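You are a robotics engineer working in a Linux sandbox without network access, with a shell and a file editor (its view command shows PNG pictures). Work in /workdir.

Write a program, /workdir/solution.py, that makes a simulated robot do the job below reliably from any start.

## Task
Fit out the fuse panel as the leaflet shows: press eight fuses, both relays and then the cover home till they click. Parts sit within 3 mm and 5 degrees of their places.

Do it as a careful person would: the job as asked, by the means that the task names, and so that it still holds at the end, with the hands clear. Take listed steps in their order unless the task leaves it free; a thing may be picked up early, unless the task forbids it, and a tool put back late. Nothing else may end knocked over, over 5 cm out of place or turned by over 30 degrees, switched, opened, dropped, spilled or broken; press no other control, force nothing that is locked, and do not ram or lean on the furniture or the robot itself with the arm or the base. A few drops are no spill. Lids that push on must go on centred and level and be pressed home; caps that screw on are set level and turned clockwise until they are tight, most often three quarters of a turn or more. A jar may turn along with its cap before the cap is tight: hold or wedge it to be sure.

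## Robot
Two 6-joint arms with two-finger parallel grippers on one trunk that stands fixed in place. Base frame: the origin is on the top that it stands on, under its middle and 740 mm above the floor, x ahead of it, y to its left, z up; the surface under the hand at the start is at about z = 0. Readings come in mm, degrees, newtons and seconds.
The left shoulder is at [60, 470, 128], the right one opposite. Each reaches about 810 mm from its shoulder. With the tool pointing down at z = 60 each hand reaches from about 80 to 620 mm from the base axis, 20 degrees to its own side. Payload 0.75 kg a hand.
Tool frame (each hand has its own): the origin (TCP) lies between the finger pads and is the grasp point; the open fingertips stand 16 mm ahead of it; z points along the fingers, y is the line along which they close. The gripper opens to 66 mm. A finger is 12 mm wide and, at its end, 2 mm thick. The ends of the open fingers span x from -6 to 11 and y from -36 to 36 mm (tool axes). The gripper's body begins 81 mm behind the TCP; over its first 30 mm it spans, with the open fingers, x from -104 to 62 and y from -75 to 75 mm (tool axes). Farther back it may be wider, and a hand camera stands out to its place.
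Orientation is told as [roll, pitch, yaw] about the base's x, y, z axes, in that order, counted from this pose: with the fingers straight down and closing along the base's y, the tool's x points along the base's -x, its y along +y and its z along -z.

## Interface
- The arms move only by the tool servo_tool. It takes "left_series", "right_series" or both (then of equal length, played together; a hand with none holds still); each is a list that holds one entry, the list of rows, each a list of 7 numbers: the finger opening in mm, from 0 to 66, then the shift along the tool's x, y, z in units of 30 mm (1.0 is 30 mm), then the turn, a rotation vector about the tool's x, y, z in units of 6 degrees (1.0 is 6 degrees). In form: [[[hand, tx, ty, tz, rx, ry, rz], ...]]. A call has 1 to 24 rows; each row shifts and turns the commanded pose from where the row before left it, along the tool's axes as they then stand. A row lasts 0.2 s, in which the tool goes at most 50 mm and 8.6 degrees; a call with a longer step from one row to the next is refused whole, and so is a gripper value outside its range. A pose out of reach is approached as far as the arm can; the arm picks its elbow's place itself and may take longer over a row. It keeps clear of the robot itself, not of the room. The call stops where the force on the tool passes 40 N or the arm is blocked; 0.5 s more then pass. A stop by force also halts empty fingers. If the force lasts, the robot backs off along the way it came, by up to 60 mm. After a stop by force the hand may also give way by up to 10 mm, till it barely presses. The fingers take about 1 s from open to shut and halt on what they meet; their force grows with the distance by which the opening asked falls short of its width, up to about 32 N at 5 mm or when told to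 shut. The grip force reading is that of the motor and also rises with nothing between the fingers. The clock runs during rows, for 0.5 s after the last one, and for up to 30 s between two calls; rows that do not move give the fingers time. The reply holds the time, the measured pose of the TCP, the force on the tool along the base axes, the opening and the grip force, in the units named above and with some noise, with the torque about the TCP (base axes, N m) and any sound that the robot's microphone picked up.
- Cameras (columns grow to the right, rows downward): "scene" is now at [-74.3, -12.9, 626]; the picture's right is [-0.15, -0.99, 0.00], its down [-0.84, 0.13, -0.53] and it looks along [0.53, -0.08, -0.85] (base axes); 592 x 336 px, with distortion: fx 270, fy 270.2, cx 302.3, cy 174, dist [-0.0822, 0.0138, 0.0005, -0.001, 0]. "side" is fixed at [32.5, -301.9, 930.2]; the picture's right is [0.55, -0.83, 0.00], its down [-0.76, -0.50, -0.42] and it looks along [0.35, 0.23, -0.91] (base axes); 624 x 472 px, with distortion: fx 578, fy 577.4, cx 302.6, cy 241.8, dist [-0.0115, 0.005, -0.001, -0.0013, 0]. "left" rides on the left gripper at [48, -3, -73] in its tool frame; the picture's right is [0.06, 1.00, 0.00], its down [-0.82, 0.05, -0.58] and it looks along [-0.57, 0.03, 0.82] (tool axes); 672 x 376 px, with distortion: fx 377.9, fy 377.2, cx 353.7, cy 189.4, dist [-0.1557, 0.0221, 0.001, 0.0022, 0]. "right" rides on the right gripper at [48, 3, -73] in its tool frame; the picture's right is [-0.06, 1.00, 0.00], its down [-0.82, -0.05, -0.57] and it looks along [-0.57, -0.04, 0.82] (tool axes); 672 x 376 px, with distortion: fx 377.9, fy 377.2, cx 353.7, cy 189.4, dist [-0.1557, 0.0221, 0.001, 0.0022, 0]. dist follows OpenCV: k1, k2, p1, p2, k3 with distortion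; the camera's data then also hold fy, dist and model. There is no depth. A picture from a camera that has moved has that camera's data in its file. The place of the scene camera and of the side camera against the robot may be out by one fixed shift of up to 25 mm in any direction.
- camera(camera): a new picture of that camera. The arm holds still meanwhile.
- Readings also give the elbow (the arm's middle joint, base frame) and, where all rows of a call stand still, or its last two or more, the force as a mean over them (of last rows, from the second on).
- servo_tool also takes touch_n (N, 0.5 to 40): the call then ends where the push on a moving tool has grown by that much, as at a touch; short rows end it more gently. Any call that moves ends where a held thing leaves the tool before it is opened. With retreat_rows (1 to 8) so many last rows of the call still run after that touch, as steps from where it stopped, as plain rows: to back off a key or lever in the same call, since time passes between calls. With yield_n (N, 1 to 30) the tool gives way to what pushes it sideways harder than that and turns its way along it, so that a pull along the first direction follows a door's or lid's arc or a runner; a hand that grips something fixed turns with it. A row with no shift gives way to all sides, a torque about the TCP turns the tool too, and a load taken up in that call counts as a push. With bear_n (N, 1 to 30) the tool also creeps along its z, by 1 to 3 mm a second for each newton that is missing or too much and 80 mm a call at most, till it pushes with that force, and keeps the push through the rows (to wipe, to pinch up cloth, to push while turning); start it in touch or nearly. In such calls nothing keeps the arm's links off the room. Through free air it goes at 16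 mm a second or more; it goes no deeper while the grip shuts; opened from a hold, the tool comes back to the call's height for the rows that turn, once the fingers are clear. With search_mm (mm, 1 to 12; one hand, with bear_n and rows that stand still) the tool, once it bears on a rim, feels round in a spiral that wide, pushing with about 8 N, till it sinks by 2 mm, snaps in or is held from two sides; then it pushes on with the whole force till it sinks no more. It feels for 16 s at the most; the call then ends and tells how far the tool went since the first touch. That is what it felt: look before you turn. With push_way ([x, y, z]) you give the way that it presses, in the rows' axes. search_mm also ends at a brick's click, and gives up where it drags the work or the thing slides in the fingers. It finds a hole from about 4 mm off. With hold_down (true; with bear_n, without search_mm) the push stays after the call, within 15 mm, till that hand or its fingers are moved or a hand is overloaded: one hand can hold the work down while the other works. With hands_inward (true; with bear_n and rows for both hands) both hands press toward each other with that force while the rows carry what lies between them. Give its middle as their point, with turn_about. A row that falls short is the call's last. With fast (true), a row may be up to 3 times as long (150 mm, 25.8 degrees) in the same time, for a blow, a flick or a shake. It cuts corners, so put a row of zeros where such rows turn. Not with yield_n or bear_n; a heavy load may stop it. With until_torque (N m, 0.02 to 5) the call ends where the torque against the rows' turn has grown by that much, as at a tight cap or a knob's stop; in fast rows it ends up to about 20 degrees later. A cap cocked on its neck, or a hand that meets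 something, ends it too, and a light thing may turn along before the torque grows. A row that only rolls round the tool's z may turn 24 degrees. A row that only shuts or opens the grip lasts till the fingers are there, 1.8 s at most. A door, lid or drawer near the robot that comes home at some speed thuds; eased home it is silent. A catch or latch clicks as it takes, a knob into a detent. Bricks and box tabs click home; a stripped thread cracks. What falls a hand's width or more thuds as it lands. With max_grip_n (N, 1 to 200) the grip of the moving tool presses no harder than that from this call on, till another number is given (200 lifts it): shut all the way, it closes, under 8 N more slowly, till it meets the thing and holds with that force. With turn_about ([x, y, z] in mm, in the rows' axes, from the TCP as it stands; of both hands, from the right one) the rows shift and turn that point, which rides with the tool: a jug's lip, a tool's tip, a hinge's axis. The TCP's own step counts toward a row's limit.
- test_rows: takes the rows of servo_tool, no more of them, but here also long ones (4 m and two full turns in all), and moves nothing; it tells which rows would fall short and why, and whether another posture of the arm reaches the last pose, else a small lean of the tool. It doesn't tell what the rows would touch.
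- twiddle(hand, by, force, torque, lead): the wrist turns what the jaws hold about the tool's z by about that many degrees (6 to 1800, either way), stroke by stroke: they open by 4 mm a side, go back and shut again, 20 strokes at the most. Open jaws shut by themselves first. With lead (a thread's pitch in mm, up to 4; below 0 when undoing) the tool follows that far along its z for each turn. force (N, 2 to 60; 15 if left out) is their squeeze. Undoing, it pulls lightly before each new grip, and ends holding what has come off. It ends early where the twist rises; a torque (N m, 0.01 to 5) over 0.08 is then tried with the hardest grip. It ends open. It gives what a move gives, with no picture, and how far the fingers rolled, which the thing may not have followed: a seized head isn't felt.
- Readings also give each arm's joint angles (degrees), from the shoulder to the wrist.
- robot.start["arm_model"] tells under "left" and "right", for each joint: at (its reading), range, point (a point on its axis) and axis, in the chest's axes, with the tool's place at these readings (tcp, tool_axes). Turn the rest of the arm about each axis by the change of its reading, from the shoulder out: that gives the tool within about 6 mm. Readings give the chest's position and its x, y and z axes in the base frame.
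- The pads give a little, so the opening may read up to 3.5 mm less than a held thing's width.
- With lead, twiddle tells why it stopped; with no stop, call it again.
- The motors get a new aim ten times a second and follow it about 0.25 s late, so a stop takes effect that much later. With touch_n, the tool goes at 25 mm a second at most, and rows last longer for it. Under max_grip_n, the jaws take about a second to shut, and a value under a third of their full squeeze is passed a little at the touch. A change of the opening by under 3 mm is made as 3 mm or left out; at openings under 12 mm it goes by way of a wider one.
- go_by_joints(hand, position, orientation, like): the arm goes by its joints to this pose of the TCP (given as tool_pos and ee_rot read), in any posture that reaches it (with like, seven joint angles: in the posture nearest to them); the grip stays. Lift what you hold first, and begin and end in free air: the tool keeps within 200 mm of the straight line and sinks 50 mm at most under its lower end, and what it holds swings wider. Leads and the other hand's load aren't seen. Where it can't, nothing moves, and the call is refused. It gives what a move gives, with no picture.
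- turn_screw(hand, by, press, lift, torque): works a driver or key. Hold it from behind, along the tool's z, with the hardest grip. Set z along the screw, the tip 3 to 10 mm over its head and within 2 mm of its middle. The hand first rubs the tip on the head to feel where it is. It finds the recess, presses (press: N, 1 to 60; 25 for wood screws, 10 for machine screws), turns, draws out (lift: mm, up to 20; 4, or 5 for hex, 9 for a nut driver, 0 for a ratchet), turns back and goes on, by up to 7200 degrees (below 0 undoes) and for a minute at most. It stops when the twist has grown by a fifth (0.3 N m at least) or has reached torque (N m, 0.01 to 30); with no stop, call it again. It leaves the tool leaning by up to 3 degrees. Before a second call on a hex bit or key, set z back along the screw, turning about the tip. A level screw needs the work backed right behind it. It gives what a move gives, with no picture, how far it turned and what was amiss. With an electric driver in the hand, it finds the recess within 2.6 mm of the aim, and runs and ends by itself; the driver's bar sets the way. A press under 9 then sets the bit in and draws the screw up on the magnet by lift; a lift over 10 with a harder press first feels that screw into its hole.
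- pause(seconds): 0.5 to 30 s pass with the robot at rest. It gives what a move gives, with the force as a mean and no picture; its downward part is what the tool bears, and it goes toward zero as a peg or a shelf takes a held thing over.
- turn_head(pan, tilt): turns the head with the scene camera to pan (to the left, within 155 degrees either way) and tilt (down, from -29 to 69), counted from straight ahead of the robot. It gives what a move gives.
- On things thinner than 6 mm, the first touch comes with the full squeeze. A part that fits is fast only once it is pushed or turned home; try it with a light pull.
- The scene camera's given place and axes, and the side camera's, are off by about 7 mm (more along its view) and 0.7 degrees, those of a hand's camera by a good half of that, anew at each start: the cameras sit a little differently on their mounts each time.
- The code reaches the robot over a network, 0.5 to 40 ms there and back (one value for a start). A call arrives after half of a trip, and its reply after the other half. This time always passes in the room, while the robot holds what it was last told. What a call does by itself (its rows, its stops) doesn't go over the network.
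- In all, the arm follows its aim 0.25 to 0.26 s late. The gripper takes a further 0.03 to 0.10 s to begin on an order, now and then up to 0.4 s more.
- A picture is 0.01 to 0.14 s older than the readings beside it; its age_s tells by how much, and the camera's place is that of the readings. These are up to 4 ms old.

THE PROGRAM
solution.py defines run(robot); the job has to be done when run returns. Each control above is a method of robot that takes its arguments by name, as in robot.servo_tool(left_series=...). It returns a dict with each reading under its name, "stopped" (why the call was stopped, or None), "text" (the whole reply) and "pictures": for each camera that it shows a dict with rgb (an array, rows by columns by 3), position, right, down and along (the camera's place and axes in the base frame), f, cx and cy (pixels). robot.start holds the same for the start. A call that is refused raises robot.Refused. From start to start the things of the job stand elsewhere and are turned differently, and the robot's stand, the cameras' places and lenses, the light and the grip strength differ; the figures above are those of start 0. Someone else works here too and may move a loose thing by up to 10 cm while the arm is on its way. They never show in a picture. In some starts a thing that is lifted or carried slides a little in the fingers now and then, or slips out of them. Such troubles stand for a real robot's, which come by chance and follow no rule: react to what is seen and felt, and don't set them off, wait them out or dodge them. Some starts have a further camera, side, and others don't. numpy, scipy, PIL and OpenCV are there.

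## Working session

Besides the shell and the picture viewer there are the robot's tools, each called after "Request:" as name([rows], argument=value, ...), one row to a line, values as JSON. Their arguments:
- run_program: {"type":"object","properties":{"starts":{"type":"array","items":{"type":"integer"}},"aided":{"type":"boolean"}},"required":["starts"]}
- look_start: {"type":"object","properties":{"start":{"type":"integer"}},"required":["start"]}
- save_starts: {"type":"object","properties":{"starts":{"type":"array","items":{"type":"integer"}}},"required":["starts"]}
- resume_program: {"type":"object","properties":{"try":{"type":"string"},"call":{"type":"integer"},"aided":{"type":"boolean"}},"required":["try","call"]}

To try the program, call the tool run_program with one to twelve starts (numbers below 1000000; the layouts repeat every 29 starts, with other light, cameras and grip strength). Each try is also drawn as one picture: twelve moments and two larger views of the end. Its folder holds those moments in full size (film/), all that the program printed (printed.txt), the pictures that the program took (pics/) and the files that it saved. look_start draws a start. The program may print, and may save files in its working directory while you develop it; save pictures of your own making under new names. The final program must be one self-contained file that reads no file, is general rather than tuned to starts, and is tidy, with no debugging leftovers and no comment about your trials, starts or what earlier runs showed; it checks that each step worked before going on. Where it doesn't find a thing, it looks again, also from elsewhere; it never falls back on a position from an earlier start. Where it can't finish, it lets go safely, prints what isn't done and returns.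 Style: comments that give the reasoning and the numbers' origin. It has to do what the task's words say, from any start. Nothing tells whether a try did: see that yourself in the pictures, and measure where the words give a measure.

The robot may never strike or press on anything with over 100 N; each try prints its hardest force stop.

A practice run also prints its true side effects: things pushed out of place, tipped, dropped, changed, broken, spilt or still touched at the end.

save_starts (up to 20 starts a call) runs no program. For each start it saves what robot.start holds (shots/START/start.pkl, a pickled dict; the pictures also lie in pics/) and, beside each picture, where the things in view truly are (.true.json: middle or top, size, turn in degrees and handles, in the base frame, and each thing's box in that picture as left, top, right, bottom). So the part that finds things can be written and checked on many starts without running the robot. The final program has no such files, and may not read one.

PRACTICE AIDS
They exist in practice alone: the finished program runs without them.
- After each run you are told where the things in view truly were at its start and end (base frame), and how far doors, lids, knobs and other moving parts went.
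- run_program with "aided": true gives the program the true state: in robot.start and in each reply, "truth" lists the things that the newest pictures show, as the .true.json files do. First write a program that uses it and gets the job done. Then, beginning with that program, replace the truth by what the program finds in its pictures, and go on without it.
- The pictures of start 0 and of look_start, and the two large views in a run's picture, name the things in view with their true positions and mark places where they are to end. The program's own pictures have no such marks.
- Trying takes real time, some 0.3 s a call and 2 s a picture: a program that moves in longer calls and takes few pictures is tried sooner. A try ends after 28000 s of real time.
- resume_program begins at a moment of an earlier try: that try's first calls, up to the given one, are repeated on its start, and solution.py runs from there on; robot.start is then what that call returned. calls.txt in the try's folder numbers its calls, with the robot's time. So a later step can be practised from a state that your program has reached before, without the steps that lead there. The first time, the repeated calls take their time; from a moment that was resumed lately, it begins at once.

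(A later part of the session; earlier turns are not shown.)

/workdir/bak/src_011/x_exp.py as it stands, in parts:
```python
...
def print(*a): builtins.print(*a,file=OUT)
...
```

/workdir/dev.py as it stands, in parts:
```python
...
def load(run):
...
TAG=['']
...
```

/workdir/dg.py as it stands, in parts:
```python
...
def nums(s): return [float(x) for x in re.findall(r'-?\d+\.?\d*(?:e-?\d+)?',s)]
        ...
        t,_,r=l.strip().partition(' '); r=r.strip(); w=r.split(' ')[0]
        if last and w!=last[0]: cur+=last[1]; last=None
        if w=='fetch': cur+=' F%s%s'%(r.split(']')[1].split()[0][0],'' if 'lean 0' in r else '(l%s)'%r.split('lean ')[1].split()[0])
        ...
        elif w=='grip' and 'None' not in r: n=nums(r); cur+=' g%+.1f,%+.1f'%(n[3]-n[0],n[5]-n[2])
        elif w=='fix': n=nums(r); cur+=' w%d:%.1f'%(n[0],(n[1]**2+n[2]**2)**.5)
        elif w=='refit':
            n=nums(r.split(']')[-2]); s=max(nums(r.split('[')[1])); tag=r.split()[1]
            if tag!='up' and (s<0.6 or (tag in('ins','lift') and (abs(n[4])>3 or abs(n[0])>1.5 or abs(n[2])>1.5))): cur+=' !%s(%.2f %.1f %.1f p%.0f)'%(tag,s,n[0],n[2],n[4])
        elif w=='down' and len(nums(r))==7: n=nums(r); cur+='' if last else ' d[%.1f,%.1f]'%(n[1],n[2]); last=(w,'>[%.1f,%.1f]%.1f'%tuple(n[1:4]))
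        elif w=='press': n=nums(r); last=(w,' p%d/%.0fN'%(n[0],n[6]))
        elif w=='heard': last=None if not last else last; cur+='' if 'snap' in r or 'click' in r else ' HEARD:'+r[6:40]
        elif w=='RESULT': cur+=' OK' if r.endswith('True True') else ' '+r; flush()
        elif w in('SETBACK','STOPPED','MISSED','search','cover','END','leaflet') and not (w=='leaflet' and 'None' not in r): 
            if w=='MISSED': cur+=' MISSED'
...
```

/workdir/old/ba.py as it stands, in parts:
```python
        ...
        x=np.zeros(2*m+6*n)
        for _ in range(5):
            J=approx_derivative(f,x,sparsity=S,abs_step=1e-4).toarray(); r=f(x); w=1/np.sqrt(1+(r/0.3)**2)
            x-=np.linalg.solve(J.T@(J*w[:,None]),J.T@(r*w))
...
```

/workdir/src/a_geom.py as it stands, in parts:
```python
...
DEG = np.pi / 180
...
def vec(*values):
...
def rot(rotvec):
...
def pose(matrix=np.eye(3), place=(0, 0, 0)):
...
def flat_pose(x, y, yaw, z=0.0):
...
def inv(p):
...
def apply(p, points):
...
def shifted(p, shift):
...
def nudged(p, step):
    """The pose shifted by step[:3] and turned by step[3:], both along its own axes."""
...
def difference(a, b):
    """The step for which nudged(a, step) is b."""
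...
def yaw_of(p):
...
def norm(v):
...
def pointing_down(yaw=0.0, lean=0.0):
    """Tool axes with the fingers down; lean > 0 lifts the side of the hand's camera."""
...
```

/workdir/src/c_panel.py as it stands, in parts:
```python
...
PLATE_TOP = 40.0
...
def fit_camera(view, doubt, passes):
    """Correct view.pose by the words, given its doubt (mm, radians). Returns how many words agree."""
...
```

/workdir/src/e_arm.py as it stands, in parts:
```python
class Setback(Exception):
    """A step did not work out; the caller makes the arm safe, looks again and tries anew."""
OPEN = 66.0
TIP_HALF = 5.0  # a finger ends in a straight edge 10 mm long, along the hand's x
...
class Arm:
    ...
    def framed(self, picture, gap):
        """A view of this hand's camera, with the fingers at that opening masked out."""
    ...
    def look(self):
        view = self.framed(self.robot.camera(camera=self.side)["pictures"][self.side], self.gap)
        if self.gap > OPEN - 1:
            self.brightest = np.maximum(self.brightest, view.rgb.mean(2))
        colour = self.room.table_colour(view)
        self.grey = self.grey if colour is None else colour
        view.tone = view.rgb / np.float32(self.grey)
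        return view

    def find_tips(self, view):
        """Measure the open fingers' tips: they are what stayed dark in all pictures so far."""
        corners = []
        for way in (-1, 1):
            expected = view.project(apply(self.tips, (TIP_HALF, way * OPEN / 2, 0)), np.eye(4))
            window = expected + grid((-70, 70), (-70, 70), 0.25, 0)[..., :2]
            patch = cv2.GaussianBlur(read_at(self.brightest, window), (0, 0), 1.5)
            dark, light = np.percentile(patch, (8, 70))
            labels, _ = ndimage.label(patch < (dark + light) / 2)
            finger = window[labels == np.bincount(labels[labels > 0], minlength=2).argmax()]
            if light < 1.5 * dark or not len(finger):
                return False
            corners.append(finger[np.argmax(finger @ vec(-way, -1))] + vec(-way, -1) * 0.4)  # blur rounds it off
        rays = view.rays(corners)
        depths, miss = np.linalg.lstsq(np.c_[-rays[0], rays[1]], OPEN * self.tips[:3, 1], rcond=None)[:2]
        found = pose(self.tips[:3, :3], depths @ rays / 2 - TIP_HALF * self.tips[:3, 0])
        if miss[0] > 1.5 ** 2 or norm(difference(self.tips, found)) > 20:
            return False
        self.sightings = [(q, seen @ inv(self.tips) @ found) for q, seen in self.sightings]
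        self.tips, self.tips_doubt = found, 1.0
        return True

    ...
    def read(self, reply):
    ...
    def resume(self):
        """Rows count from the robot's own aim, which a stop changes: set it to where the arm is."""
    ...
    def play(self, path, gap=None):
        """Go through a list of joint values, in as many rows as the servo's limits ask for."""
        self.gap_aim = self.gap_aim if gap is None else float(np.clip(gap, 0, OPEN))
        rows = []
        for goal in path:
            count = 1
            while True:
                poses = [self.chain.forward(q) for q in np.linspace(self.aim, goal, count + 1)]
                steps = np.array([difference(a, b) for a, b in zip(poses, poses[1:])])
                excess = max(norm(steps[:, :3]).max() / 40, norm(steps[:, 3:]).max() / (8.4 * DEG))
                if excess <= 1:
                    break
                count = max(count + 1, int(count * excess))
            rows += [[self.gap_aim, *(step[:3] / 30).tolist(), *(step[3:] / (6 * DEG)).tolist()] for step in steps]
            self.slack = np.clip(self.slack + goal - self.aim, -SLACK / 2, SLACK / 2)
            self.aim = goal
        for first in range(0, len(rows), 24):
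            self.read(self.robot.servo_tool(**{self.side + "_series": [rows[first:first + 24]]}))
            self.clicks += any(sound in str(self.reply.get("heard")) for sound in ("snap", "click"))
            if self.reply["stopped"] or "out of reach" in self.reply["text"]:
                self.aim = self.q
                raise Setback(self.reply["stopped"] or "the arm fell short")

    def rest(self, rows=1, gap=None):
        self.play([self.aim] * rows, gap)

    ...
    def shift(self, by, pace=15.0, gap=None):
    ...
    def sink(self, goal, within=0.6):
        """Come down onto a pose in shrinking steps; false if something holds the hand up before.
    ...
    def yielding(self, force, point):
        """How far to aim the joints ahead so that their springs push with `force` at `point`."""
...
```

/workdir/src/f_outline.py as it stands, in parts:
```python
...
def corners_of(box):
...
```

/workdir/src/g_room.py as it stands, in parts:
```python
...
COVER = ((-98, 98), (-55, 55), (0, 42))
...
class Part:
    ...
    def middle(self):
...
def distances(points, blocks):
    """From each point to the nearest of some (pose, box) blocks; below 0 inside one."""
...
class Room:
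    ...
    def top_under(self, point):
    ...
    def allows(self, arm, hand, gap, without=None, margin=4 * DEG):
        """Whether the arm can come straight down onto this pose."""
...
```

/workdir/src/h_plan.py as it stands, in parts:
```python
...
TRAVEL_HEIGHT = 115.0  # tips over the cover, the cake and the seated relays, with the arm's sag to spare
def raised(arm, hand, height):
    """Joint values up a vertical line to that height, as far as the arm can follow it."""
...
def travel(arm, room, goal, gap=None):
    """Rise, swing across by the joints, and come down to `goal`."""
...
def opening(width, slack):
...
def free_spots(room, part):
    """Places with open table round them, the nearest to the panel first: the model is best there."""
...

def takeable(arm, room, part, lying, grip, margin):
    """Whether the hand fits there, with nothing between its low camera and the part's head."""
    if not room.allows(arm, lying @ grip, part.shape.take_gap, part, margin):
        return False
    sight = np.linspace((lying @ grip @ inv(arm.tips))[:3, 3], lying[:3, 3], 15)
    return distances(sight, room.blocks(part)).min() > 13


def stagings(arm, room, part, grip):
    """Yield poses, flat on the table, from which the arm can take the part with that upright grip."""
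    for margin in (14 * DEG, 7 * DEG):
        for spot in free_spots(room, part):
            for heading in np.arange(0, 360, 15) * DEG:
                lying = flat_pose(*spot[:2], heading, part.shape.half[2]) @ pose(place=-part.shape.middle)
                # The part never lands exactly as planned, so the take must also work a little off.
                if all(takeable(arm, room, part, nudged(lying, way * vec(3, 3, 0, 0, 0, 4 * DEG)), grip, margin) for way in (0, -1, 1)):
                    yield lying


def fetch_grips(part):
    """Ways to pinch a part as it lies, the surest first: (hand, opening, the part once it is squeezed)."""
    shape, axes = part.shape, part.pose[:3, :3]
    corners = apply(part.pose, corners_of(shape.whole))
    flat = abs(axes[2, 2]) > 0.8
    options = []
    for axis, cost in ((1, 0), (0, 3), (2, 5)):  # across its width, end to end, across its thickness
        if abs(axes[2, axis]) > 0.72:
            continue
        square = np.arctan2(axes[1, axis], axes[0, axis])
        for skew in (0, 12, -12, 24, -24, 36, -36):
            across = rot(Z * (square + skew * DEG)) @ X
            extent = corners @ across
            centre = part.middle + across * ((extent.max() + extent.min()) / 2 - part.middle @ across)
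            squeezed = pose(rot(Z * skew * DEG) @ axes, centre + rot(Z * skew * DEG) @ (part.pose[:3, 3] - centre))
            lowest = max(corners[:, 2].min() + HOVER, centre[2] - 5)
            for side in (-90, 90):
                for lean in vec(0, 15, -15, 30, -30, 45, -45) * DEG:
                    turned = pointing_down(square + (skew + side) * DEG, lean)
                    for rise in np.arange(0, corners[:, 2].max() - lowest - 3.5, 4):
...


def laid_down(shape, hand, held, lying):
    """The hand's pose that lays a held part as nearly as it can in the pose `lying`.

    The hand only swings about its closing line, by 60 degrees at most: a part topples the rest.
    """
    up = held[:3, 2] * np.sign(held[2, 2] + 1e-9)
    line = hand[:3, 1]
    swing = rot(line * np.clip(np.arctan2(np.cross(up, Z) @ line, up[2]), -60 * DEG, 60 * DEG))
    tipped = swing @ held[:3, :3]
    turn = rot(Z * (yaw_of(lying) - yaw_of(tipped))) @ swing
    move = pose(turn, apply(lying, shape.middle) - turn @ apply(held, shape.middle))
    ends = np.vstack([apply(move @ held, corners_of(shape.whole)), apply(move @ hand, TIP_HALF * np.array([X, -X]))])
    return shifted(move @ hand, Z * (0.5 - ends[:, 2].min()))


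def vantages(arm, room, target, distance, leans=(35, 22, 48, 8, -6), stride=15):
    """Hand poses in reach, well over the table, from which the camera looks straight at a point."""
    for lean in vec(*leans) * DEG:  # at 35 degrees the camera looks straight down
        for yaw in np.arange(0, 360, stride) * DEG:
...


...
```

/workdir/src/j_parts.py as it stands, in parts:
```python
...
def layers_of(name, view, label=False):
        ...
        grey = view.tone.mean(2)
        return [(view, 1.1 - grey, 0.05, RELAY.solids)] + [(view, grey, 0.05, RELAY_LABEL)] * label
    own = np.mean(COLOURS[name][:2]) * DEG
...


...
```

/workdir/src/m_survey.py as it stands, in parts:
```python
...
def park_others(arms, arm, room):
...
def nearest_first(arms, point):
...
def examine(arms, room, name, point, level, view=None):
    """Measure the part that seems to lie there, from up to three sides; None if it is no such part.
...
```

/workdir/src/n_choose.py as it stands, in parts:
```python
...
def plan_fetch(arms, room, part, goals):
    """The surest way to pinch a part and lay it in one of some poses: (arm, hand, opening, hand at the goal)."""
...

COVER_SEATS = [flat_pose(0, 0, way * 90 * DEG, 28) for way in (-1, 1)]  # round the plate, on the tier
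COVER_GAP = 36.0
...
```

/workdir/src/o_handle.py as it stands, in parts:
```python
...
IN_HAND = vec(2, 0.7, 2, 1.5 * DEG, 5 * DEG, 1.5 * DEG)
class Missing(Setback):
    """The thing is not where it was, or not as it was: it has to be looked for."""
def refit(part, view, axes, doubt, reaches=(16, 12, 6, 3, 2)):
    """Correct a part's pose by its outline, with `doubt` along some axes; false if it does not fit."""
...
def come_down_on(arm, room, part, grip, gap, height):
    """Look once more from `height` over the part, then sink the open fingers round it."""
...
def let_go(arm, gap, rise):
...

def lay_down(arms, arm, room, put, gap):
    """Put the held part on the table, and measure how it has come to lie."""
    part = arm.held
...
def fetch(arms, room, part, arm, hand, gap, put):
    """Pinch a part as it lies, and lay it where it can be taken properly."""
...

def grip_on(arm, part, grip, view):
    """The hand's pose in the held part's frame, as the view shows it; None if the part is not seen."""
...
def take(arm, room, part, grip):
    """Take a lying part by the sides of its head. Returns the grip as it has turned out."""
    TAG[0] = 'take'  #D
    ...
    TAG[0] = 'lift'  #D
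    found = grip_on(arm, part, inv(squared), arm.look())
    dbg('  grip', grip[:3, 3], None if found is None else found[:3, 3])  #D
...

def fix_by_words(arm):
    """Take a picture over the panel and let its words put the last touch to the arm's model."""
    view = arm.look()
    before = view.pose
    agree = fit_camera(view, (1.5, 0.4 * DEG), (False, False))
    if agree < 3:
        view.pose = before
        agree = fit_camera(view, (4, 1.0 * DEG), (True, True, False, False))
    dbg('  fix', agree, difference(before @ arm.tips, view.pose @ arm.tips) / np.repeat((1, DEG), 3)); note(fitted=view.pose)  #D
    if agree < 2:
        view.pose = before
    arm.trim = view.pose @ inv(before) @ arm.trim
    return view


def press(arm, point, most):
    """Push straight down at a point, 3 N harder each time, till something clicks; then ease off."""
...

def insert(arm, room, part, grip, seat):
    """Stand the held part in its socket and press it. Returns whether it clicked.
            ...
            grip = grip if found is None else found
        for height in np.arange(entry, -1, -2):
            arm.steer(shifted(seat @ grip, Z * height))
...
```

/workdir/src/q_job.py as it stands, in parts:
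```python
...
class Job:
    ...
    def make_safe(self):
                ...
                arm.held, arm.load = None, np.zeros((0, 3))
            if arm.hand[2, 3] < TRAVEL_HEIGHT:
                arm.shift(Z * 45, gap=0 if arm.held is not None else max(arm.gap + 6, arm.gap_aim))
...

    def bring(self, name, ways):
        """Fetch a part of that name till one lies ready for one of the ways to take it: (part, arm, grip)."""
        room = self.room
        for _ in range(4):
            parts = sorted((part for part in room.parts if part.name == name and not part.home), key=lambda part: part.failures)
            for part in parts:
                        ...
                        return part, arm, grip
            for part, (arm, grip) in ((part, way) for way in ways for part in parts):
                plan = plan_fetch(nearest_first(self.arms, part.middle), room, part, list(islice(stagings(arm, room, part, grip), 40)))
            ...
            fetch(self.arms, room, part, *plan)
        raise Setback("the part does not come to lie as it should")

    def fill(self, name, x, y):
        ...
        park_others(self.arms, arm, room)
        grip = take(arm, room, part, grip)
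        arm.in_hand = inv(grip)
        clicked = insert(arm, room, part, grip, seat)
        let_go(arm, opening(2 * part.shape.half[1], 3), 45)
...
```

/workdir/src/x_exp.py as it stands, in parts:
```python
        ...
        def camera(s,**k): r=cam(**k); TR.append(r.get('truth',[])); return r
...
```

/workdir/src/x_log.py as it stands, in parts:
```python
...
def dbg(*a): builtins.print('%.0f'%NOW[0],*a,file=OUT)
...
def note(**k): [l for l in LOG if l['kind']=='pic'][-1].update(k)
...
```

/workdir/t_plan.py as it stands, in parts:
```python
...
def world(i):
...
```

View /workdir/v/a.png

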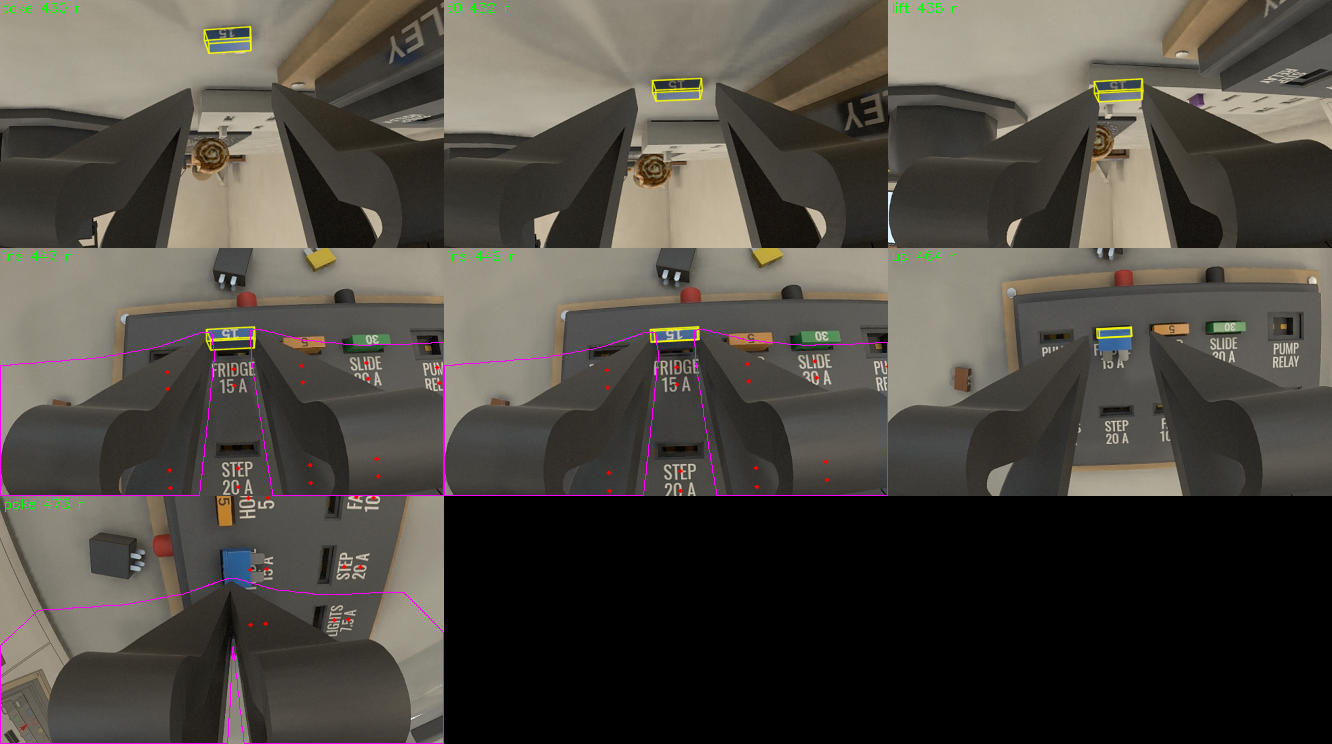

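```bash
cd /workdir && cat > ed.py <<'E'
def rd(f): return open('/workdir/src/'+f).read()
def wr(f,s): open('/workdir/src/'+f,'w').write(s)
def sub(f,a,b):
    s=rd(f); assert a in s,(f,a); wr(f,s.replace(a,b))
def repl(f,a,b,new):
    """replace from the text a up to (not including) the text b; b None = to the end"""
    s=rd(f); i=s.index(a); j=len(s) if b is None else s.index(b,i+1); wr(f,s[:i]+new+s[j:])
E
python3 - <<'E'
from ed import *
sub('j_parts.py','RELAY_LABEL)] * label','RELAY_LABEL)] * int(label)')
sub('e_arm.py','''        for goal in path:
            count = 1''','''        for goal in np.clip(np.reshape(path, (-1, 6)), self.chain.low, self.chain.high):
            count = 1''')
sub('e_arm.py','''                self.aim = self.q
                raise''','''                self.aim = self.q
                if not self.reply["stopped"]:
                    self.resume()
                    raise Setback("the arm fell short")
                raise''')
sub('e_arm.py','Setback(self.reply["stopped"] or "the arm fell short")','Setback(self.reply["stopped"])')
sub('e_arm.py','''        view = self.framed(self.robot.camera(camera=self.side)["pictures"][self.side], self.gap)''','''        view = self.framed(self.robot.camera(camera=self.side)["pictures"][self.side], self.gap + (self.held is not None))''')
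sub('e_arm.py','self.tips, self.tips_doubt = found, 1.0','self.tips, self.tips_doubt = found, 0.5')
repl('h_plan.py','def laid_down','def vantages','''def laid_down(shape, hand, held, lying):
    """The hand's pose that lays a held part as nearly as it can in the pose `lying`.

    The hand only swings about its closing line, till its camera or its motor nears the table:
    a part topples the rest of the way.
    """
    line = hand[:3, 1]
    lean = np.arctan2(np.cross(-Z, hand[:3, 2]) @ line, -hand[2, 2])
    flat = [np.arctan2(np.cross(up, Z) @ line, up[2]) for up in (held[:3, 2], -held[:3, 2])]
    possible = np.clip(flat, -48 * DEG - lean, 32 * DEG - lean)
    swing = rot(line * possible[np.abs(possible - flat).argmin()])
    turn = rot(Z * (yaw_of(lying) - yaw_of(swing @ held[:3, :3]))) @ swing
    move = pose(turn, apply(lying, shape.middle) - turn @ apply(held, shape.middle))
    ends = np.vstack([apply(move @ held, corners_of(shape.whole)), apply(move @ hand, TIP_HALF * np.array([X, -X]))])
    return shifted(move @ hand, Z * (0.5 - ends[:, 2].min()))


''')
sub('h_plan.py','def stagings','''def open_places(room, part):
    """Yield poses, flat on the table and turned every way, in which a part would lie free."""
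    for spot in free_spots(room, part):
        for heading in np.arange(0, 360, 15) * DEG:
            yield flat_pose(*spot[:2], heading, part.shape.half[2]) @ pose(place=-part.shape.middle)


def stagings''')
repl('h_plan.py','''        for spot in free_spots(room, part):
            for heading in np.arange(0, 360, 15) * DEG:
                lying''','def fetch_grips','''        for lying in open_places(room, part):
            # The part never lands exactly as planned, so the take must also work a little off.
            if all(takeable(arm, room, part, nudged(lying, way * vec(3, 3, 0, 0, 0, 4 * DEG)), grip, margin) for way in (0, -1, 1)):
                yield lying


''')
sub('n_choose.py','COVER_SEATS =','''def plan_drag(arms, room, part):
    """A way to draw a part out of a corner under the shut fingertips: (arm, hand, shift)."""
    points, blocks = apply(part.pose, part.shape.points), room.blocks(part)
    on_top = part.middle + Z * (part.shape.half / (np.abs(part.pose[2, :3]) + 1e-6)).min()
    shifts = [rot(Z * way) @ X * length for way in np.arange(0, 360, 15) * DEG for length in (20, 35, 50)]
    now = distances(points + Z, blocks).min()
    shifts = [shift for shift in shifts
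              if all(distances(points + Z + shift * share, blocks).min() > min(now, 2) - 0.7 for share in np.arange(0.1, 1.05, 0.1))]
    gain = [min(distances((on_top + shift + 10 * Z)[None], blocks)[0], 35) - 0.05 * norm(shift) for shift in shifts]
    for k in np.argsort(gain)[::-1][:12]:
        for slant in vec(0, 12, 24) * DEG:
            for way in np.arange(0, 360, 45 if slant else 360) * DEG:
                for yaw in np.arange(0, 360, 30) * DEG:
                    axes = rot(rot(Z * way) @ X * slant) @ pointing_down(yaw)
                    hand = pose(axes, on_top + Z * TIP_HALF * abs(axes[2, 0]))
                    for arm in arms:
                        if all(room.allows(arm, shifted(hand, shifts[k] * share), 0, part) for share in (0, 1, 0.5)):
                            return arm, hand, shifts[k]
    return None


COVER_SEATS =''')
repl('o_handle.py','def lay_down','def fetch','''def look_again(arms, arm, room, part, point):
    """Measure how a part has come to lie, beginning with the view from where the hand is."""
    part.pose = shifted(part.pose, point - part.middle)
    found = examine(arms, room, part.name, point, room.top_under(point), arm.look())
    if found is None:
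        raise Missing("the part is not where it was left")
    part.pose = found.pose


def lay_down(arms, arm, room, put, gap):
    part = arm.held
    travel(arm, room, shifted(put, Z * 12))
    arm.sink(put, 1.5)
    point = apply(arm.hand, arm.load.mean(0)) * vec(1, 1, 0) + Z * part.shape.half[2]
    let_go(arm, gap, 65)
    look_again(arms, arm, room, part, point)


def drag(arms, room, part, arm, hand, shift):
    """The pads grip better than the table does, so a part follows the tips that press on it."""
    park_others(arms, arm, room)
    TAG[0] = 'drag'  #D
    come_down_on(arm, room, part, inv(part.pose) @ shifted(hand, -Z), 0, 45)
    arm.play([arm.aim + arm.yielding(-6 * Z, part.middle)])
    dbg('  drag', arm.hand[:3, 3] - hand[:3, 3], arm.force); arm.look()  #D
    arm.shift(shift, pace=4)
    dbg('  drag', arm.hand[:3, 3] - hand[:3, 3], arm.force); arm.look()  #D
    arm.shift(Z * 70)
    arm.rest(1, OPEN)
    look_again(arms, arm, room, part, part.middle + shift)


''')
repl('o_handle.py','def grip_on','def take','')
repl('o_handle.py','''    found = grip_on(arm, part, inv(squared)''','def fix_by_words','''    part.pose = arm.hand @ squared
    if not refit(part, arm.look(), arm.hand[:3, :3], IN_HAND, (12, 8, 4, 2)):
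        raise Setback("the part does not sit in the fingers as it should")
    arm.in_hand = inv(arm.hand) @ part.pose
    dbg('  grip', grip[:3, 3], inv(arm.in_hand)[:3, 3])  #D


def still_sits(arm, part, view):
    """Whether the held part shows where it was after it had been taken."""
    hand = view.pose @ arm.tips
    expected = part.pose = hand @ arm.in_hand
    fits = refit(part, view, hand[:3, :3], IN_HAND, (4, 3, 2))
    moved = apply(part.pose, X * part.shape.body[0]) if False else part.middle - apply(expected, part.shape.middle)
    return fits and norm(moved[:2]) < 1.2


''')
sub('o_handle.py',"    moved = apply(part.pose, X * part.shape.body[0]) if False else part.middle - apply(expected, part.shape.middle)\n    return fits and norm(moved[:2]) < 1.2","    dbg('  sits', fits, part.middle - apply(expected, part.shape.middle))  #D\n    return fits and norm((part.middle - apply(expected, part.shape.middle))[:2]) < 1.2")
sub('o_handle.py','''"""Take a lying part by the sides of its head. Returns the grip as it has turned out."""''','''"""Take a lying part by the sides of its head, and measure how it sits in the fingers."""''')
repl('o_handle.py','def fix_by_words','def press','''def fix_by_words(arm):
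    """Take a picture over the panel and let its words put the last touch to the arm's model."""
    view = arm.look()
    before = view.pose
    agree = fit_camera(view, (1.5, 0.4 * DEG), (False, False))
    if agree < 2:
        view.pose = before
        agree = fit_camera(view, (4, 1.0 * DEG), (True, True, False, False))
    dbg('  fix', agree, difference(before @ arm.tips, view.pose @ arm.tips) / np.repeat((1, DEG), 3)); note(fitted=view.pose)  #D
    if agree < 2:
        view.pose = before
    arm.trim = view.pose @ inv(before) @ arm.trim
    return view


''')
repl('o_handle.py','def insert','        for height in np.arange(entry, -1, -2)','''def insert(arm, room, part, seat):
    """Stand the held part in its socket and press it. Returns whether it clicked.

    If the pins do not find their slots, the part is still in the hand and a Setback is raised.
    """
    grip = inv(arm.in_hand)
    entry = PLATE_TOP + part.shape.whole[0, 1] - part.shape.seated  # this high over its seat the pins meet the plate
    TAG[0] = 'ins'  #D
    # Over the far row the fingers hide most of the words, so the first look is from between the rows.
    lookout = shifted(seat @ grip, vec(min(-seat[0, 3], 0), 0, entry + 14))
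    travel(arm, room, shifted(lookout, Z * 8))
    arm.sink(lookout, 1.5)
    fix_by_words(arm)
    clicks = arm.clicks
    for attempt in range(3):
        arm.sink(shifted(seat @ grip, Z * (entry + 4)))
        if not still_sits(arm, part, fix_by_words(arm)):
            raise Setback("the part has slid in the fingers")
''')
sub('q_job.py','''        grip = take(arm, room, part, grip)
        arm.in_hand = inv(grip)
        clicked = insert(arm, room, part, grip, seat)''','''        take(arm, room, part, grip)
        clicked = insert(arm, room, part, seat)''')
repl('q_job.py','''            if arm.hand[2, 3] < TRAVEL_HEIGHT:''','    def bring','''            arm.play(raised(arm, arm.hand, min(arm.hand[2, 3] + 50, TRAVEL_HEIGHT))[1:], 0 if arm.held else max(arm.gap + 6, arm.gap_aim))
            arm.resume()
            if arm.held is not None and arm.held is not COVER:
                part, gap = arm.held, opening(arm.gap, 5)
                puts = (laid_down(part.shape, arm.hand, arm.hand @ arm.in_hand, lying) for lying in open_places(self.room, part))
                lay_down(self.arms, arm, self.room, next(put for put in puts if self.room.allows(arm, put, gap, part)), gap)

''')
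repl('q_job.py','''            for part, (arm, grip) in ((part, way)''','''        raise Setback("the part does not come''','''            self.move_one(parts, ways)
''')
sub('q_job.py','''    def bring(self''','''    def move_one(self, parts, ways):
        """Lay one of the parts ready; failing that, carry or drag it into the open."""
        room = self.room
        goals = [(part, stagings(arm, room, part, grip)) for arm, grip in ways for part in parts]
        goals += [(part, islice(open_places(room, part), 0, None, 7)) for part in parts]
        for part, places in goals:
            plan = plan_fetch(nearest_first(self.arms, part.middle), room, part, list(islice(places, 60)))
            if plan:
                self.current = part
                dbg('fetch', part.name, part.middle, plan[0].side, 'gap', round(plan[2], 1), 'lean', round(np.arcsin(plan[1][2, 0]) / DEG), '->', plan[3][:3, 3])  #D
                return fetch(self.arms, room, part, *plan)
        for part in parts:
            plan = plan_drag(nearest_first(self.arms, part.middle), room, part)
            if plan:
                self.current = part
                dbg('DRAG', part.name, part.middle, plan[0].side, plan[1][:3, 2], plan[2])  #D
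                return drag(self.arms, room, part, *plan)
        raise Setback("no way to pick the part up")

    def bring(self''')
sub('q_job.py','''        for _ in range(4):
            parts =''','''        for _ in range(5):
            parts =''')
s=open('/workdir/dg.py').read().replace("'END','leaflet')","'END','leaflet','DRAG','drag')").replace("        elif w=='fix'","        elif w=='sits': n=nums(r); cur+=' m%.1f'%((n[0]**2+n[1]**2)**.5)\n        elif w=='fix'").replace("(tag in('ins','lift') and (abs(n[4])>3 or abs(n[0])>1.5 or abs(n[2])>1.5))","(tag in('ins','lift') and (abs(n[4])>3 or abs(n[0])>2.5 or abs(n[2])>2.5))")
s=s.replace("elif w=='heard': last=None if not last else last;","elif w=='heard':").replace("if last and w!=last[0]:","if last and w!=last[0] and w!='heard':").replace("'search','cover','END'","'END'")
open('/workdir/dg.py','w').write(s)
E
./build.sh x_log.py && cat > t.py <<'E'
from t_plan import *
arms,room=world(7)
for p in room.parts:
    if p.name=='blue' and p.middle[1]>100:
        t0=time.time(); pl=plan_drag(arms,room,p); print(p.middle,pl and (pl[0].side,pl[1],pl[2]),time.time()-t0)
E
python3 t.py
```

```text
[-87.24 118.87   2.46] ('right', array([[ -1.  ,   0.  ,   0.  , -87.24],
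       [  0.  ,   1.  ,   0.  , 118.87],
       [ -0.  ,   0.  ,  -1.  ,   4.92],
       [  0.  ,   0.  ,   0.  ,   1.  ]]), array([-24.75, -24.75,   0.  ])) 0.08978152275085449
```

Request:
run_program(starts=[7,3,0,13], aided=true)

```text
start 7: the program ran to its end; ended at 1060 s after 844 calls; force stops 0; side effects: none; picture: runs/017_start7/film.png
truly, at the start (base frame, mm): red blade fuse middle [463.0, -244.0, 3.0], turned -133.0 degrees; blue blade fuse middle [271.0, 8.0, 3.0], turned -105.0 degrees; orange blade fuse middle [650.0, -319.0, 3.0], turned -42.0 degrees; green blade fuse middle [190.0, -141.0, 3.0], turned 44.0 degrees; brown blade fuse middle [235.0, -91.0, 3.0], turned 59.0 degrees; yellow blade fuse middle [439.0, -438.0, 3.0], turned 97.0 degrees; red blade fuse middle [233.0, -165.0, 3.0], turned 60.0 degrees; blue blade fuse middle [289.0, -406.0, 3.0], turned -94.0 degrees; relay middle [441.0, 37.0, 8.0], turned 8.0 degrees; relay middle [379.0, -429.0, 8.0], turned -127.0 degrees; clear panel cover middle [304.0, 91.0, 28.0], turned -177.0 degrees; purple blade fuse middle [335.0, -289.0, 18.0], turned -90.0 degrees; white blade fuse middle [263.0, -331.0, 18.0], turned -90.0 degrees; fuse holder middle [355.0, -310.0, 9.0], turned -90.0 degrees; brass crank nut middle [410.0, 240.0, 16.0], turned -90.0 degrees; mill paddle middle [325.0, 275.0, 62.0], turned -90.0 degrees
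truly, at the end (base frame, mm): red blade fuse middle [385.0, -39.0, 41.0], turned 90.0 degrees; blue blade fuse middle [327.0, -139.0, 43.0], turned 85.0 degrees; orange blade fuse middle [385.0, -104.0, 40.0], turned 90.0 degrees; green blade fuse middle [385.0, -137.0, 41.0], turned 90.0 degrees; brown blade fuse middle [338.0, -38.0, 40.0], turned 90.0 degrees; yellow blade fuse middle [338.0, -71.0, 40.0], turned 90.0 degrees; red blade fuse middle [338.0, -104.0, 40.0], turned 90.0 degrees; blue blade fuse middle [385.0, -71.0, 41.0], turned 90.0 degrees; relay middle [338.0, -178.0, 47.0], turned 90.0 degrees; relay middle [385.0, -178.0, 47.0], turned 90.0 degrees; clear panel cover middle [355.0, -110.0, 58.0], turned -90.0 degrees; food mill bowl middle [377.0, 515.0, 66.0], turned -90.0 degrees; small pumpkin roll middle [265.0, -570.0, 37.0], turned -90.0 degrees; sugared slate board middle [265.0, -570.0, 4.0], turned -90.0 degrees; white blade fuse middle [263.0, -331.0, 18.0], turned -90.0 degrees; mill paddle middle [325.0, 275.0, 62.0], turned -90.0 degrees

start 3: the program ran to its end; ended at 1093 s after 809 calls; force stops 0; side effects: none; picture: runs/017_start3/film.png
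truly, at the start (base frame, mm): red blade fuse middle [498.0, -288.0, 3.0], turned -120.0 degrees; blue blade fuse middle [186.0, 55.0, 3.0], turned -33.0 degrees; orange blade fuse middle [486.0, 6.0, 3.0], turned -47.0 degrees; green blade fuse middle [404.0, -321.0, 3.0], turned -149.0 degrees; brown blade fuse middle [193.0, -114.0, 3.0], turned -5.0 degrees; yellow blade fuse middle [438.0, -18.0, 3.0], turned 85.0 degrees; red blade fuse middle [253.0, -136.0, 3.0], turned 139.0 degrees; blue blade fuse middle [182.0, -258.0, 3.0], turned -46.0 degrees; relay middle [446.0, -311.0, 8.0], turned 177.0 degrees; relay middle [500.0, -81.0, 8.0], turned -98.0 degrees; clear panel cover middle [364.0, 185.0, 28.0], turned 175.0 degrees; purple blade fuse middle [335.0, -189.0, 18.0], turned -90.0 degrees; white blade fuse middle [263.0, -231.0, 18.0], turned -90.0 degrees; fuse holder middle [355.0, -210.0, 9.0], turned -90.0 degrees; small pumpkin roll middle [265.0, -470.0, 37.0], turned -90.0 degrees; sugared slate board middle [265.0, -470.0, 4.0], turned -90.0 degrees
truly, at the end (base frame, mm): red blade fuse middle [385.0, 62.0, 40.0], turned 90.0 degrees; blue blade fuse middle [338.0, -37.0, 41.0], turned 90.0 degrees; orange blade fuse middle [385.0, -4.0, 40.0], turned 90.0 degrees; green blade fuse middle [385.0, -37.0, 40.0], turned 90.0 degrees; brown blade fuse middle [338.0, 62.0, 40.0], turned 90.0 degrees; yellow blade fuse middle [338.0, 29.0, 40.0], turned 90.0 degrees; red blade fuse middle [338.0, -4.0, 40.0], turned 90.0 degrees; blue blade fuse middle [385.0, 29.0, 41.0], turned 90.0 degrees; relay middle [338.0, -78.0, 46.0], turned 90.0 degrees; relay middle [385.0, -78.0, 47.0], turned 90.0 degrees; clear panel cover middle [355.0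, -10.0, 58.0], turned 90.0 degrees; small pumpkin roll middle [265.0, -470.0, 37.0], turned -90.0 degrees; mill paddle middle [325.0, 375.0, 62.0], turned -90.0 degrees; food mill bowl middle [377.0, 615.0, 66.0], turned -90.0 degrees; sugared slate board middle [265.0, -470.0, 4.0], turned -90.0 degrees; bearing sleeve middle [410.0, 410.0, 32.0], turned -90.0 degrees

start 0: the program ran to its end; ended at 958 s after 772 calls; force stops 0; side effects: none; picture: runs/017_start0/film.png
truly, at the start (base frame, mm): red blade fuse middle [502.0, -231.0, 3.0], turned 7.0 degrees; blue blade fuse middle [508.0, -133.0, 3.0], turned -170.0 degrees; orange blade fuse middle [227.0, -77.0, 3.0], turned -130.0 degrees; green blade fuse middle [230.0, -282.0, 3.0], turned -165.0 degrees; brown blade fuse middle [500.0, -178.0, 3.0], turned 31.0 degrees; yellow blade fuse middle [459.0, -3.0, 3.0], turned 70.0 degrees; red blade fuse middle [422.0, -291.0, 3.0], turned -20.0 degrees; blue blade fuse middle [167.0, -112.0, 3.0], turned 20.0 degrees; relay middle [383.0, -322.0, 8.0], turned -3.0 degrees; relay middle [283.0, -143.0, 12.0], turned -1.0 degrees; clear panel cover middle [281.0, 196.0, 28.0], turned -156.0 degrees; small pumpkin roll middle [265.0, -470.0, 37.0], turned -90.0 degrees; sugared slate board middle [265.0, -470.0, 4.0], turned -90.0 degrees; purple blade fuse middle [335.0, -189.0, 18.0], turned -90.0 degrees; leaflet middle [629.0, -10.0, 133.0], turned -90.0 degrees; fuse holder middle [355.0, -210.0, 9.0], turned -90.0 degrees
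truly, at the end (base frame, mm): red blade fuse middle [385.0, 62.0, 40.0], turned 90.0 degrees; blue blade fuse middle [338.0, -37.0, 41.0], turned 90.0 degrees; orange blade fuse middle [385.0, -4.0, 41.0], turned 90.0 degrees; green blade fuse middle [385.0, -37.0, 40.0], turned 90.0 degrees; brown blade fuse middle [338.0, 62.0, 41.0], turned 90.0 degrees; yellow blade fuse middle [338.0, 29.0, 40.0], turned 90.0 degrees; red blade fuse middle [338.0, -4.0, 40.0], turned 90.0 degrees; blue blade fuse middle [385.0, 29.0, 40.0], turned 90.0 degrees; relay middle [385.0, -78.0, 47.0], turned 90.0 degrees; relay middle [338.0, -78.0, 46.0], turned 90.0 degrees; clear panel cover middle [355.0, -10.0, 58.0], turned -89.0 degrees; small pumpkin roll middle [265.0, -470.0, 37.0], turned -90.0 degrees; mill paddle middle [325.0, 375.0, 62.0], turned -90.0 degrees; food mill bowl middle [377.0, 615.0, 66.0], turned -90.0 degrees; sugared slate board middle [265.0, -470.0, 4.0], turned -90.0 degrees; bearing sleeve middle [410.0, 410.0, 32.0], turned -90.0 degrees

start 13: the program ran to its end; ended at 1195 s after 916 calls; force stops 0; side effects: none; picture: runs/017_start13/film.png
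truly, at the start (base frame, mm): red blade fuse middle [498.0, -354.0, 3.0], turned -118.0 degrees; blue blade fuse middle [249.0, -246.0, 3.0], turned -167.0 degrees; orange blade fuse middle [433.0, -275.0, 8.0], turned 89.0 degrees; green blade fuse middle [456.0, -437.0, 3.0], turned 2.0 degrees; brown blade fuse middle [358.0, 7.0, 3.0], turned -13.0 degrees; yellow blade fuse middle [465.0, -185.0, 3.0], turned -64.0 degrees; red blade fuse middle [500.0, -306.0, 3.0], turned 147.0 degrees; blue blade fuse middle [503.0, -201.0, 3.0], turned -8.0 degrees; relay middle [498.0, -261.0, 8.0], turned -160.0 degrees; relay middle [455.0, -122.0, 8.0], turned 74.0 degrees; clear panel cover middle [206.0, 35.0, 28.0], turned -146.0 degrees; mill paddle middle [325.0, 225.0, 62.0], turned -90.0 degrees; purple blade fuse middle [335.0, -339.0, 18.0], turned -90.0 degrees; white blade fuse middle [263.0, -381.0, 18.0], turned -90.0 degrees; brass crank nut middle [410.0, 190.0, 16.0], turned -90.0 degrees; fuse holder middle [355.0, -360.0, 9.0], turned -90.0 degrees
truly, at the end (base frame, mm): red blade fuse middle [385.0, -88.0, 40.0], turned 90.0 degrees; blue blade fuse middle [385.0, -121.0, 40.0], turned 90.0 degrees; orange blade fuse middle [385.0, -154.0, 40.0], turned 90.0 degrees; green blade fuse middle [385.0, -187.0, 40.0], turned 90.0 degrees; brown blade fuse middle [338.0, -88.0, 40.0], turned 90.0 degrees; yellow blade fuse middle [338.0, -121.0, 40.0], turned 90.0 degrees; red blade fuse middle [338.0, -154.0, 41.0], turned 90.0 degrees; blue blade fuse middle [338.0, -187.0, 40.0], turned 90.0 degrees; relay middle [338.0, -228.0, 46.0], turned 90.0 degrees; relay middle [385.0, -228.0, 47.0], turned 90.0 degrees; clear panel cover middle [355.0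, -160.0, 58.0], turned 90.0 degrees; food mill bowl middle [377.0, 465.0, 66.0], turned -90.0 degrees; white blade fuse middle [263.0, -381.0, 18.0], turned -90.0 degrees; small pumpkin roll middle [265.0, -620.0, 37.0], turned -90.0 degrees; purple blade fuse middle [335.0, -339.0, 18.0], turned -90.0 degrees; fuse holder middle [355.0, -360.0, 9.0], turned -90.0 degrees
Setback: the fingers shut on nothing
Setback: the part has slid in the fingers
Setback: the part has slid in the fingers
```

```bash
cd /workdir && python3 dg.py 017 | cut -c1-230; sed -n '/ cover left/,$p' runs/017_start0/out.txt | cut -c1-130
```

```text
== runs/017_start0
332 gre Fr Tr45 g-0.6,-0.3 w4:0.6 w3:0.8 m1.1 d[0.2,0.1]>[0.5,1.2]7.0 p12/22N OK
402 ora Fr Tr45 g-0.0,-0.6 w5:0.6 w3:0.5 m0.1 d[-0.2,-0.9]>[0.2,0.9]5.5 p9/20N OK
437 blu Tr45 g-0.3,-0.4 w5:1.2 w2:0.5 m0.1 d[0.8,-0.4]>[0.3,1.2]5.2 p9/18N OK
467 red Tr45 g+0.6,-0.5 w3:1.0 w2:0.5 m0.2 d[0.5,0.4]>[0.3,0.8]6.0 p9/18N OK
530 blu Fr(l15) Tr45 g-0.2,-0.1 w10:0.3 w10:0.4 m0.4 d[-0.2,-0.2]>[-0.9,1.1]4.2 p12/21N OK
592 red Fr Tr50 g-0.4,-0.3 w11:0.3 w9:0.1 m0.1 d[-0.1,-0.8]>[0.3,1.8]5.0 p9/19N OK
657 yel Fl(l15) Tl48 g-0.3,+0.0 w11:1.2 w12:0.4 m0.5 d[-0.3,0.2]>[0.0,-1.0]4.3 p9/18N OK
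733 bro Fr(l15) Tl45 !t0(0.32 3.4 -1.1 p0) !lift(0.48 -0.4 -0.3 p0) g+0.0,-0.0 w9:1.7 w9:0.7 m0.5 d[-0.8,-0.6]>[0.8,-1.0]2.0 p9/21N OK
814 rel Fr Tr45 s1.3/-0.6 g-0.4,-0.5 w2:0.6 w3:0.2 m0.0 d[1.0,-0.5]>[0.6,1.2]6.7 p9/18N OK
880 rel Fr !pick(0.59 0.4 4.0 p0) Tr45 s0.7/-1.3 g-0.6,-0.8 w6:1.0 w7:0.5 m0.1 d[1.3,1.7]>[0.3,0.8]6.3 p12/20N OK
 s1.0/-1.9 w2:0.4 w2:1.7 w0:0.0 p9/21N RESULT cover True
958 END cpu 64
== runs/017_start13
349 gre Fr Tr45 g-0.4,-0.2 w9:0.9 w3:0.4 m0.0 d[-0.2,-1.8]>[3.0,1.5]5.2 p18/29N OK
419 ora Fr(l-15) Tr45 g+0.3,-0.2 w9:0.7 w2:0.3 m0.1 d[0.3,-0.2]>[0.6,0.7]4.3 p9/18N OK
456 blu Tr45 g+0.0,-0.3 w9:0.4 w2:0.4 m0.0 d[0.3,0.1]>[0.7,1.1]4.4 p9/19N OK
538 red Fr Tr45 g-0.5,+0.5 w8:0.5 w3:0.2 m0.2 d[0.8,-1.0]>[0.1,1.8]4.3 p9/16N OK
 Fr(l15)
582 SETBACK Missing('the fingers shut on nothing')
632 blu Fr s1.5/-1.4 Tr45 g+0.2,-0.5 w11:0.9 w11:0.3 m0.0 d[-0.1,-0.7]>[0.4,1.6]4.1 p9/17N OK
702 red Fr(l15) Tr45 g+1.0,-0.3 w12:0.8 w12:0.4 m0.1 d[0.2,-1.7]>[1.2,0.9]4.2 p9/16N OK
779 yel Fr Tr45 g+0.1,-0.0 w12:0.7 w11:0.2 m0.0 d[-0.7,0.0]>[0.2,1.8]4.3 p9/17N OK
869 bro Fl Tr45 g-0.1,-0.1 w9:0.8 w9:0.1 m0.2 d[0.8,0.9]>[0.3,0.2]4.2 p9/18N OK
901 rel Tr45 s1.0/-3.0 g-0.6,-3.1 w5:1.0 w3:0.5 !ins(0.97 0.0 -2.1 p-5) m1.6
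932 SETBACK Setback('the part has slid in the fingers')
995 rel Fr(l15) Tr45 g-0.8,-0.8 w8:1.0 w3:0.7 m0.1 d[0.3,-0.5]>[0.3,0.8]6.4 p9/18N OK
1054 rel Fr s1.2/-2.0 Tr45 s0.7/-1.1 g-1.3,-1.2 w11:1.2 w12:0.1 !ins(0.96 0.1 -2.0 p-5) m1.5
1076 SETBACK Setback('the part has slid in the fingers')
1119 rel Fr s1.1/-1.3 Tr45 g-0.2,+0.8 w11:1.4 w12:0.2 m0.0 d[0.1,0.1]>[0.3,1.4]4.3 p9/21N OK
 w4:0.4 w4:0.1 w4:0.0 p12/28N RESULT cover True
1195 END cpu 81
== runs/017_start3
350 gre Fr Tr45 g+0.0,-0.4 w4:0.4 w2:0.1 m0.1 d[0.5,-1.1]>[0.7,1.3]5.8 p9/17N OK
418 ora Fl(l-15) Tr45 g+0.6,+0.8 w6:0.3 w2:0.2 m0.3 d[-0.1,-1.6]>[0.6,1.0]6.4 p9/17N OK
490 blu Fr Tr45 g-0.3,+0.3 w5:0.9 w2:0.3 m0.3 d[-0.2,-0.2]>[-0.6,1.2]4.6 p9/20N OK
565 red Fr Tr45 s1.3/-0.6 g-0.8,-0.3 w4:1.0 w2:0.0 m0.0 d[0.4,1.9]>[0.2,0.5]8.0 p12/16N OK
640 blu Fl(l15) Tr45 g+1.1,-0.6 w10:0.8 w11:0.2 m0.3 d[-0.7,0.3]>[-0.7,0.3]12.1 p18/22N OK
706 red Fr Tr50 g-0.3,-0.3 w11:0.7 w11:0.5 m0.2 d[0.6,0.1]>[0.3,0.7]5.2 p9/17N OK
739 DRAG yellow [86.52 -9.37  2.46] right [ 0.    0.21 -0.98] [33.81 -9.06  0.  ]
 s0.4/1.9
763 drag [-0.46  0.47  0.56] [-0.9 -1.7 19.1]
765 drag [16.76  7.31  0.69] [-12.6  -8.8  15.7]
792 yel Fr(l-15) s2.4/-0.6 Tl50 g+0.1,-0.3 w11:0.4 w11:0.1 m0.2 d[0.3,0.7]>[0.2,-1.2]4.2 p9/17N OK
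865 bro Fr Tl48 !t0(0.55 0.3 0.1 p0) g-0.2,-0.1 w8:0.8 w9:0.5 !ins(0.59 1.0 -1.9 p-2) m0.6 d[-0.6,-1.6]>[0.5,-0.4]4.3 p9/16N OK
940 rel Fr(l15) s1.3/-1.5 Tr45 g-1.5,-1.1 w2:0.4 w2:0.4 m0.9 d[-0.2,-0.4]>[0.0,0.7]6.4 p12/25N OK
1005 rel Fr Tr45 g+0.3,+0.1 w8:1.5 w5:0.4 m0.4 d[-0.2,-1.0]>[0.0,0.8]6.2 p15/28N OK
 w4:1.0 w3:0.1 w3:0.1 p18/22N RESULT cover True
1093 END cpu 73
== runs/017_start7
330 gre Fr Tr45 g+0.0,-0.6 w4:1.0 w3:1.1 m0.2 d[-1.0,0.4]>[1.2,0.4]6.0 p18/27N OK
371 ora Tr45 !lift(1.00 -0.5 1.3 p3) g-1.2,+1.4 w5:0.5 w3:0.1 m0.2 d[-0.6,0.5]>[1.4,1.4]5.2 p9/19N OK
443 blu Fr Tr45 g-0.3,+0.1 w4:0.6 w2:0.2 m0.5 d[-0.9,-0.9]>[0.6,0.8]4.7 p9/19N OK
505 red Fr(l-15) Tr45 g-0.2,-0.9 w3:0.7 w3:0.2 m0.1 d[0.8,0.6]>[0.8,0.6]12.2 p12/16N OK
534 DRAG blue [-85.65 119.98   2.46] left [ 0.  0. -1.] [-24.75 -24.75   0.  ]
 s0.5/1.6
560 drag [-0.48 -1.08  0.61] [-2.7  5.2 16.7]
563 drag [ -4.33 -15.55   0.4 ] [-0.2 11.2 17.8]
601 blu Fr Tr45 g-0.0,-0.1 w8:1.3 w10:0.1 !ins(0.49 0.8 -1.7 p-6) m0.7 d[-0.1,-0.8]>[0.8,1.6]5.2 p21/34N w0:0.0 p24/33N RESULT blue -17.0 -27 False False
683 red Fr Tr45 g-0.4,-0.5 w10:0.9 w9:0.3 m0.0 d[-0.4,-0.2]>[0.6,1.5]4.7 p9/17N OK
766 yel Fr Tr45 g-0.1,-0.1 w8:0.8 w8:0.4 m0.2 d[-0.1,-0.1]>[0.8,1.4]4.0 p9/16N OK
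827 bro Fr Tr45 g-0.1,-0.2 w7:1.0 w7:0.2 m0.2 d[-0.1,-0.9]>[0.5,1.4]6.1 p9/14N OK
894 rel Fr Tr45 s1.5/-1.0 g-1.7,-2.0 w2:1.1 w2:0.8 m0.7 d[-0.9,-1.5]>[1.0,1.3]7.4 p12/27N MISSED w3:0.2 m0.4 d[0.3,-1.2]>[0.6,1.9]7.2 p12/28N MISSED w3:0.6 m0.5 d[-0.5,-0.6]>[0.6,1.1]6.6 p15/25N OK
983 rel Fr(l-30) s0.7/-1.5 Tr45 s1.3/-1.2 g-1.6,-1.7 w6:1.5 w5:0.3 m0.2 d[-0.2,-0.2]>[0.8,1.2]3.2 p12/34N OK
 w0:0.0 w2:1.2 w2:0.2 p12/16N RESULT cover True
1060 END cpu 74
911 cover left 12
922   cover fit [0.92 0.94] [-0.96 -0.04 -4.6  -0.29  0.22 -0.  ]
925   cover fit [0.89 0.57] [-1.03  0.5   2.84 -0.01  1.12  0.08]
929   sunk [-0.96  0.2  -1.85] [ 5.4 -5.  -1.6]
930   gap 11.3
931   cover held [0.82 0.42] [ 0.1  -1.2   0.83 -2.26  1.09 -0.05]
936   fix 2 [-0.4  -0.2   1.27  0.29  0.04 -0.52]
936   cover held [0.74] [-2.28  0.11 -5.1  -0.07  3.25  0.42]
937   fix 2 [ 1.32 -1.02 -1.48 -0.4   0.1   1.02]
937   cover held [0.77] [-1.4   0.12 -5.25 -0.05  2.14  0.36]
945   fix 0 [0. 0. 0. 0. 0. 0.]
945   cover held [0.72] [-0.38  0.14 -5.33 -0.06  0.5  -0.4 ]
946   down 12.0 [ 0.17 -0.58 13.48 -0.14  0.17  0.29] [ 2.9 -1.1  2.5]
947   down 10.0 [-0.41 -0.93  9.89 -0.14  0.16  0.6 ] [2.1 0.1 4.2]
948   down 8.0 [-0.51 -0.92  9.69 -0.14  0.17  0.5 ] [ 2.5 -1.6  5.2]
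948   down 6.0 [-0.89 -0.81  8.82 -0.42  0.67  0.48] [ 6.4 -6.7 10. ]
949   press 3 [ 0.2  -1.56 80.1 ] [-2.2  5.2  7.8] 11.3
950   press 6 [ 0.09 -1.66 80.  ] [ 3.8 -1.9 16.9] 11.3
950 heard snap
950   press 9 [ 0.36 -1.58 79.03] [ 1.6  0.2 20.6] 11.3
954 RESULT cover True
958 END cpu 64
```

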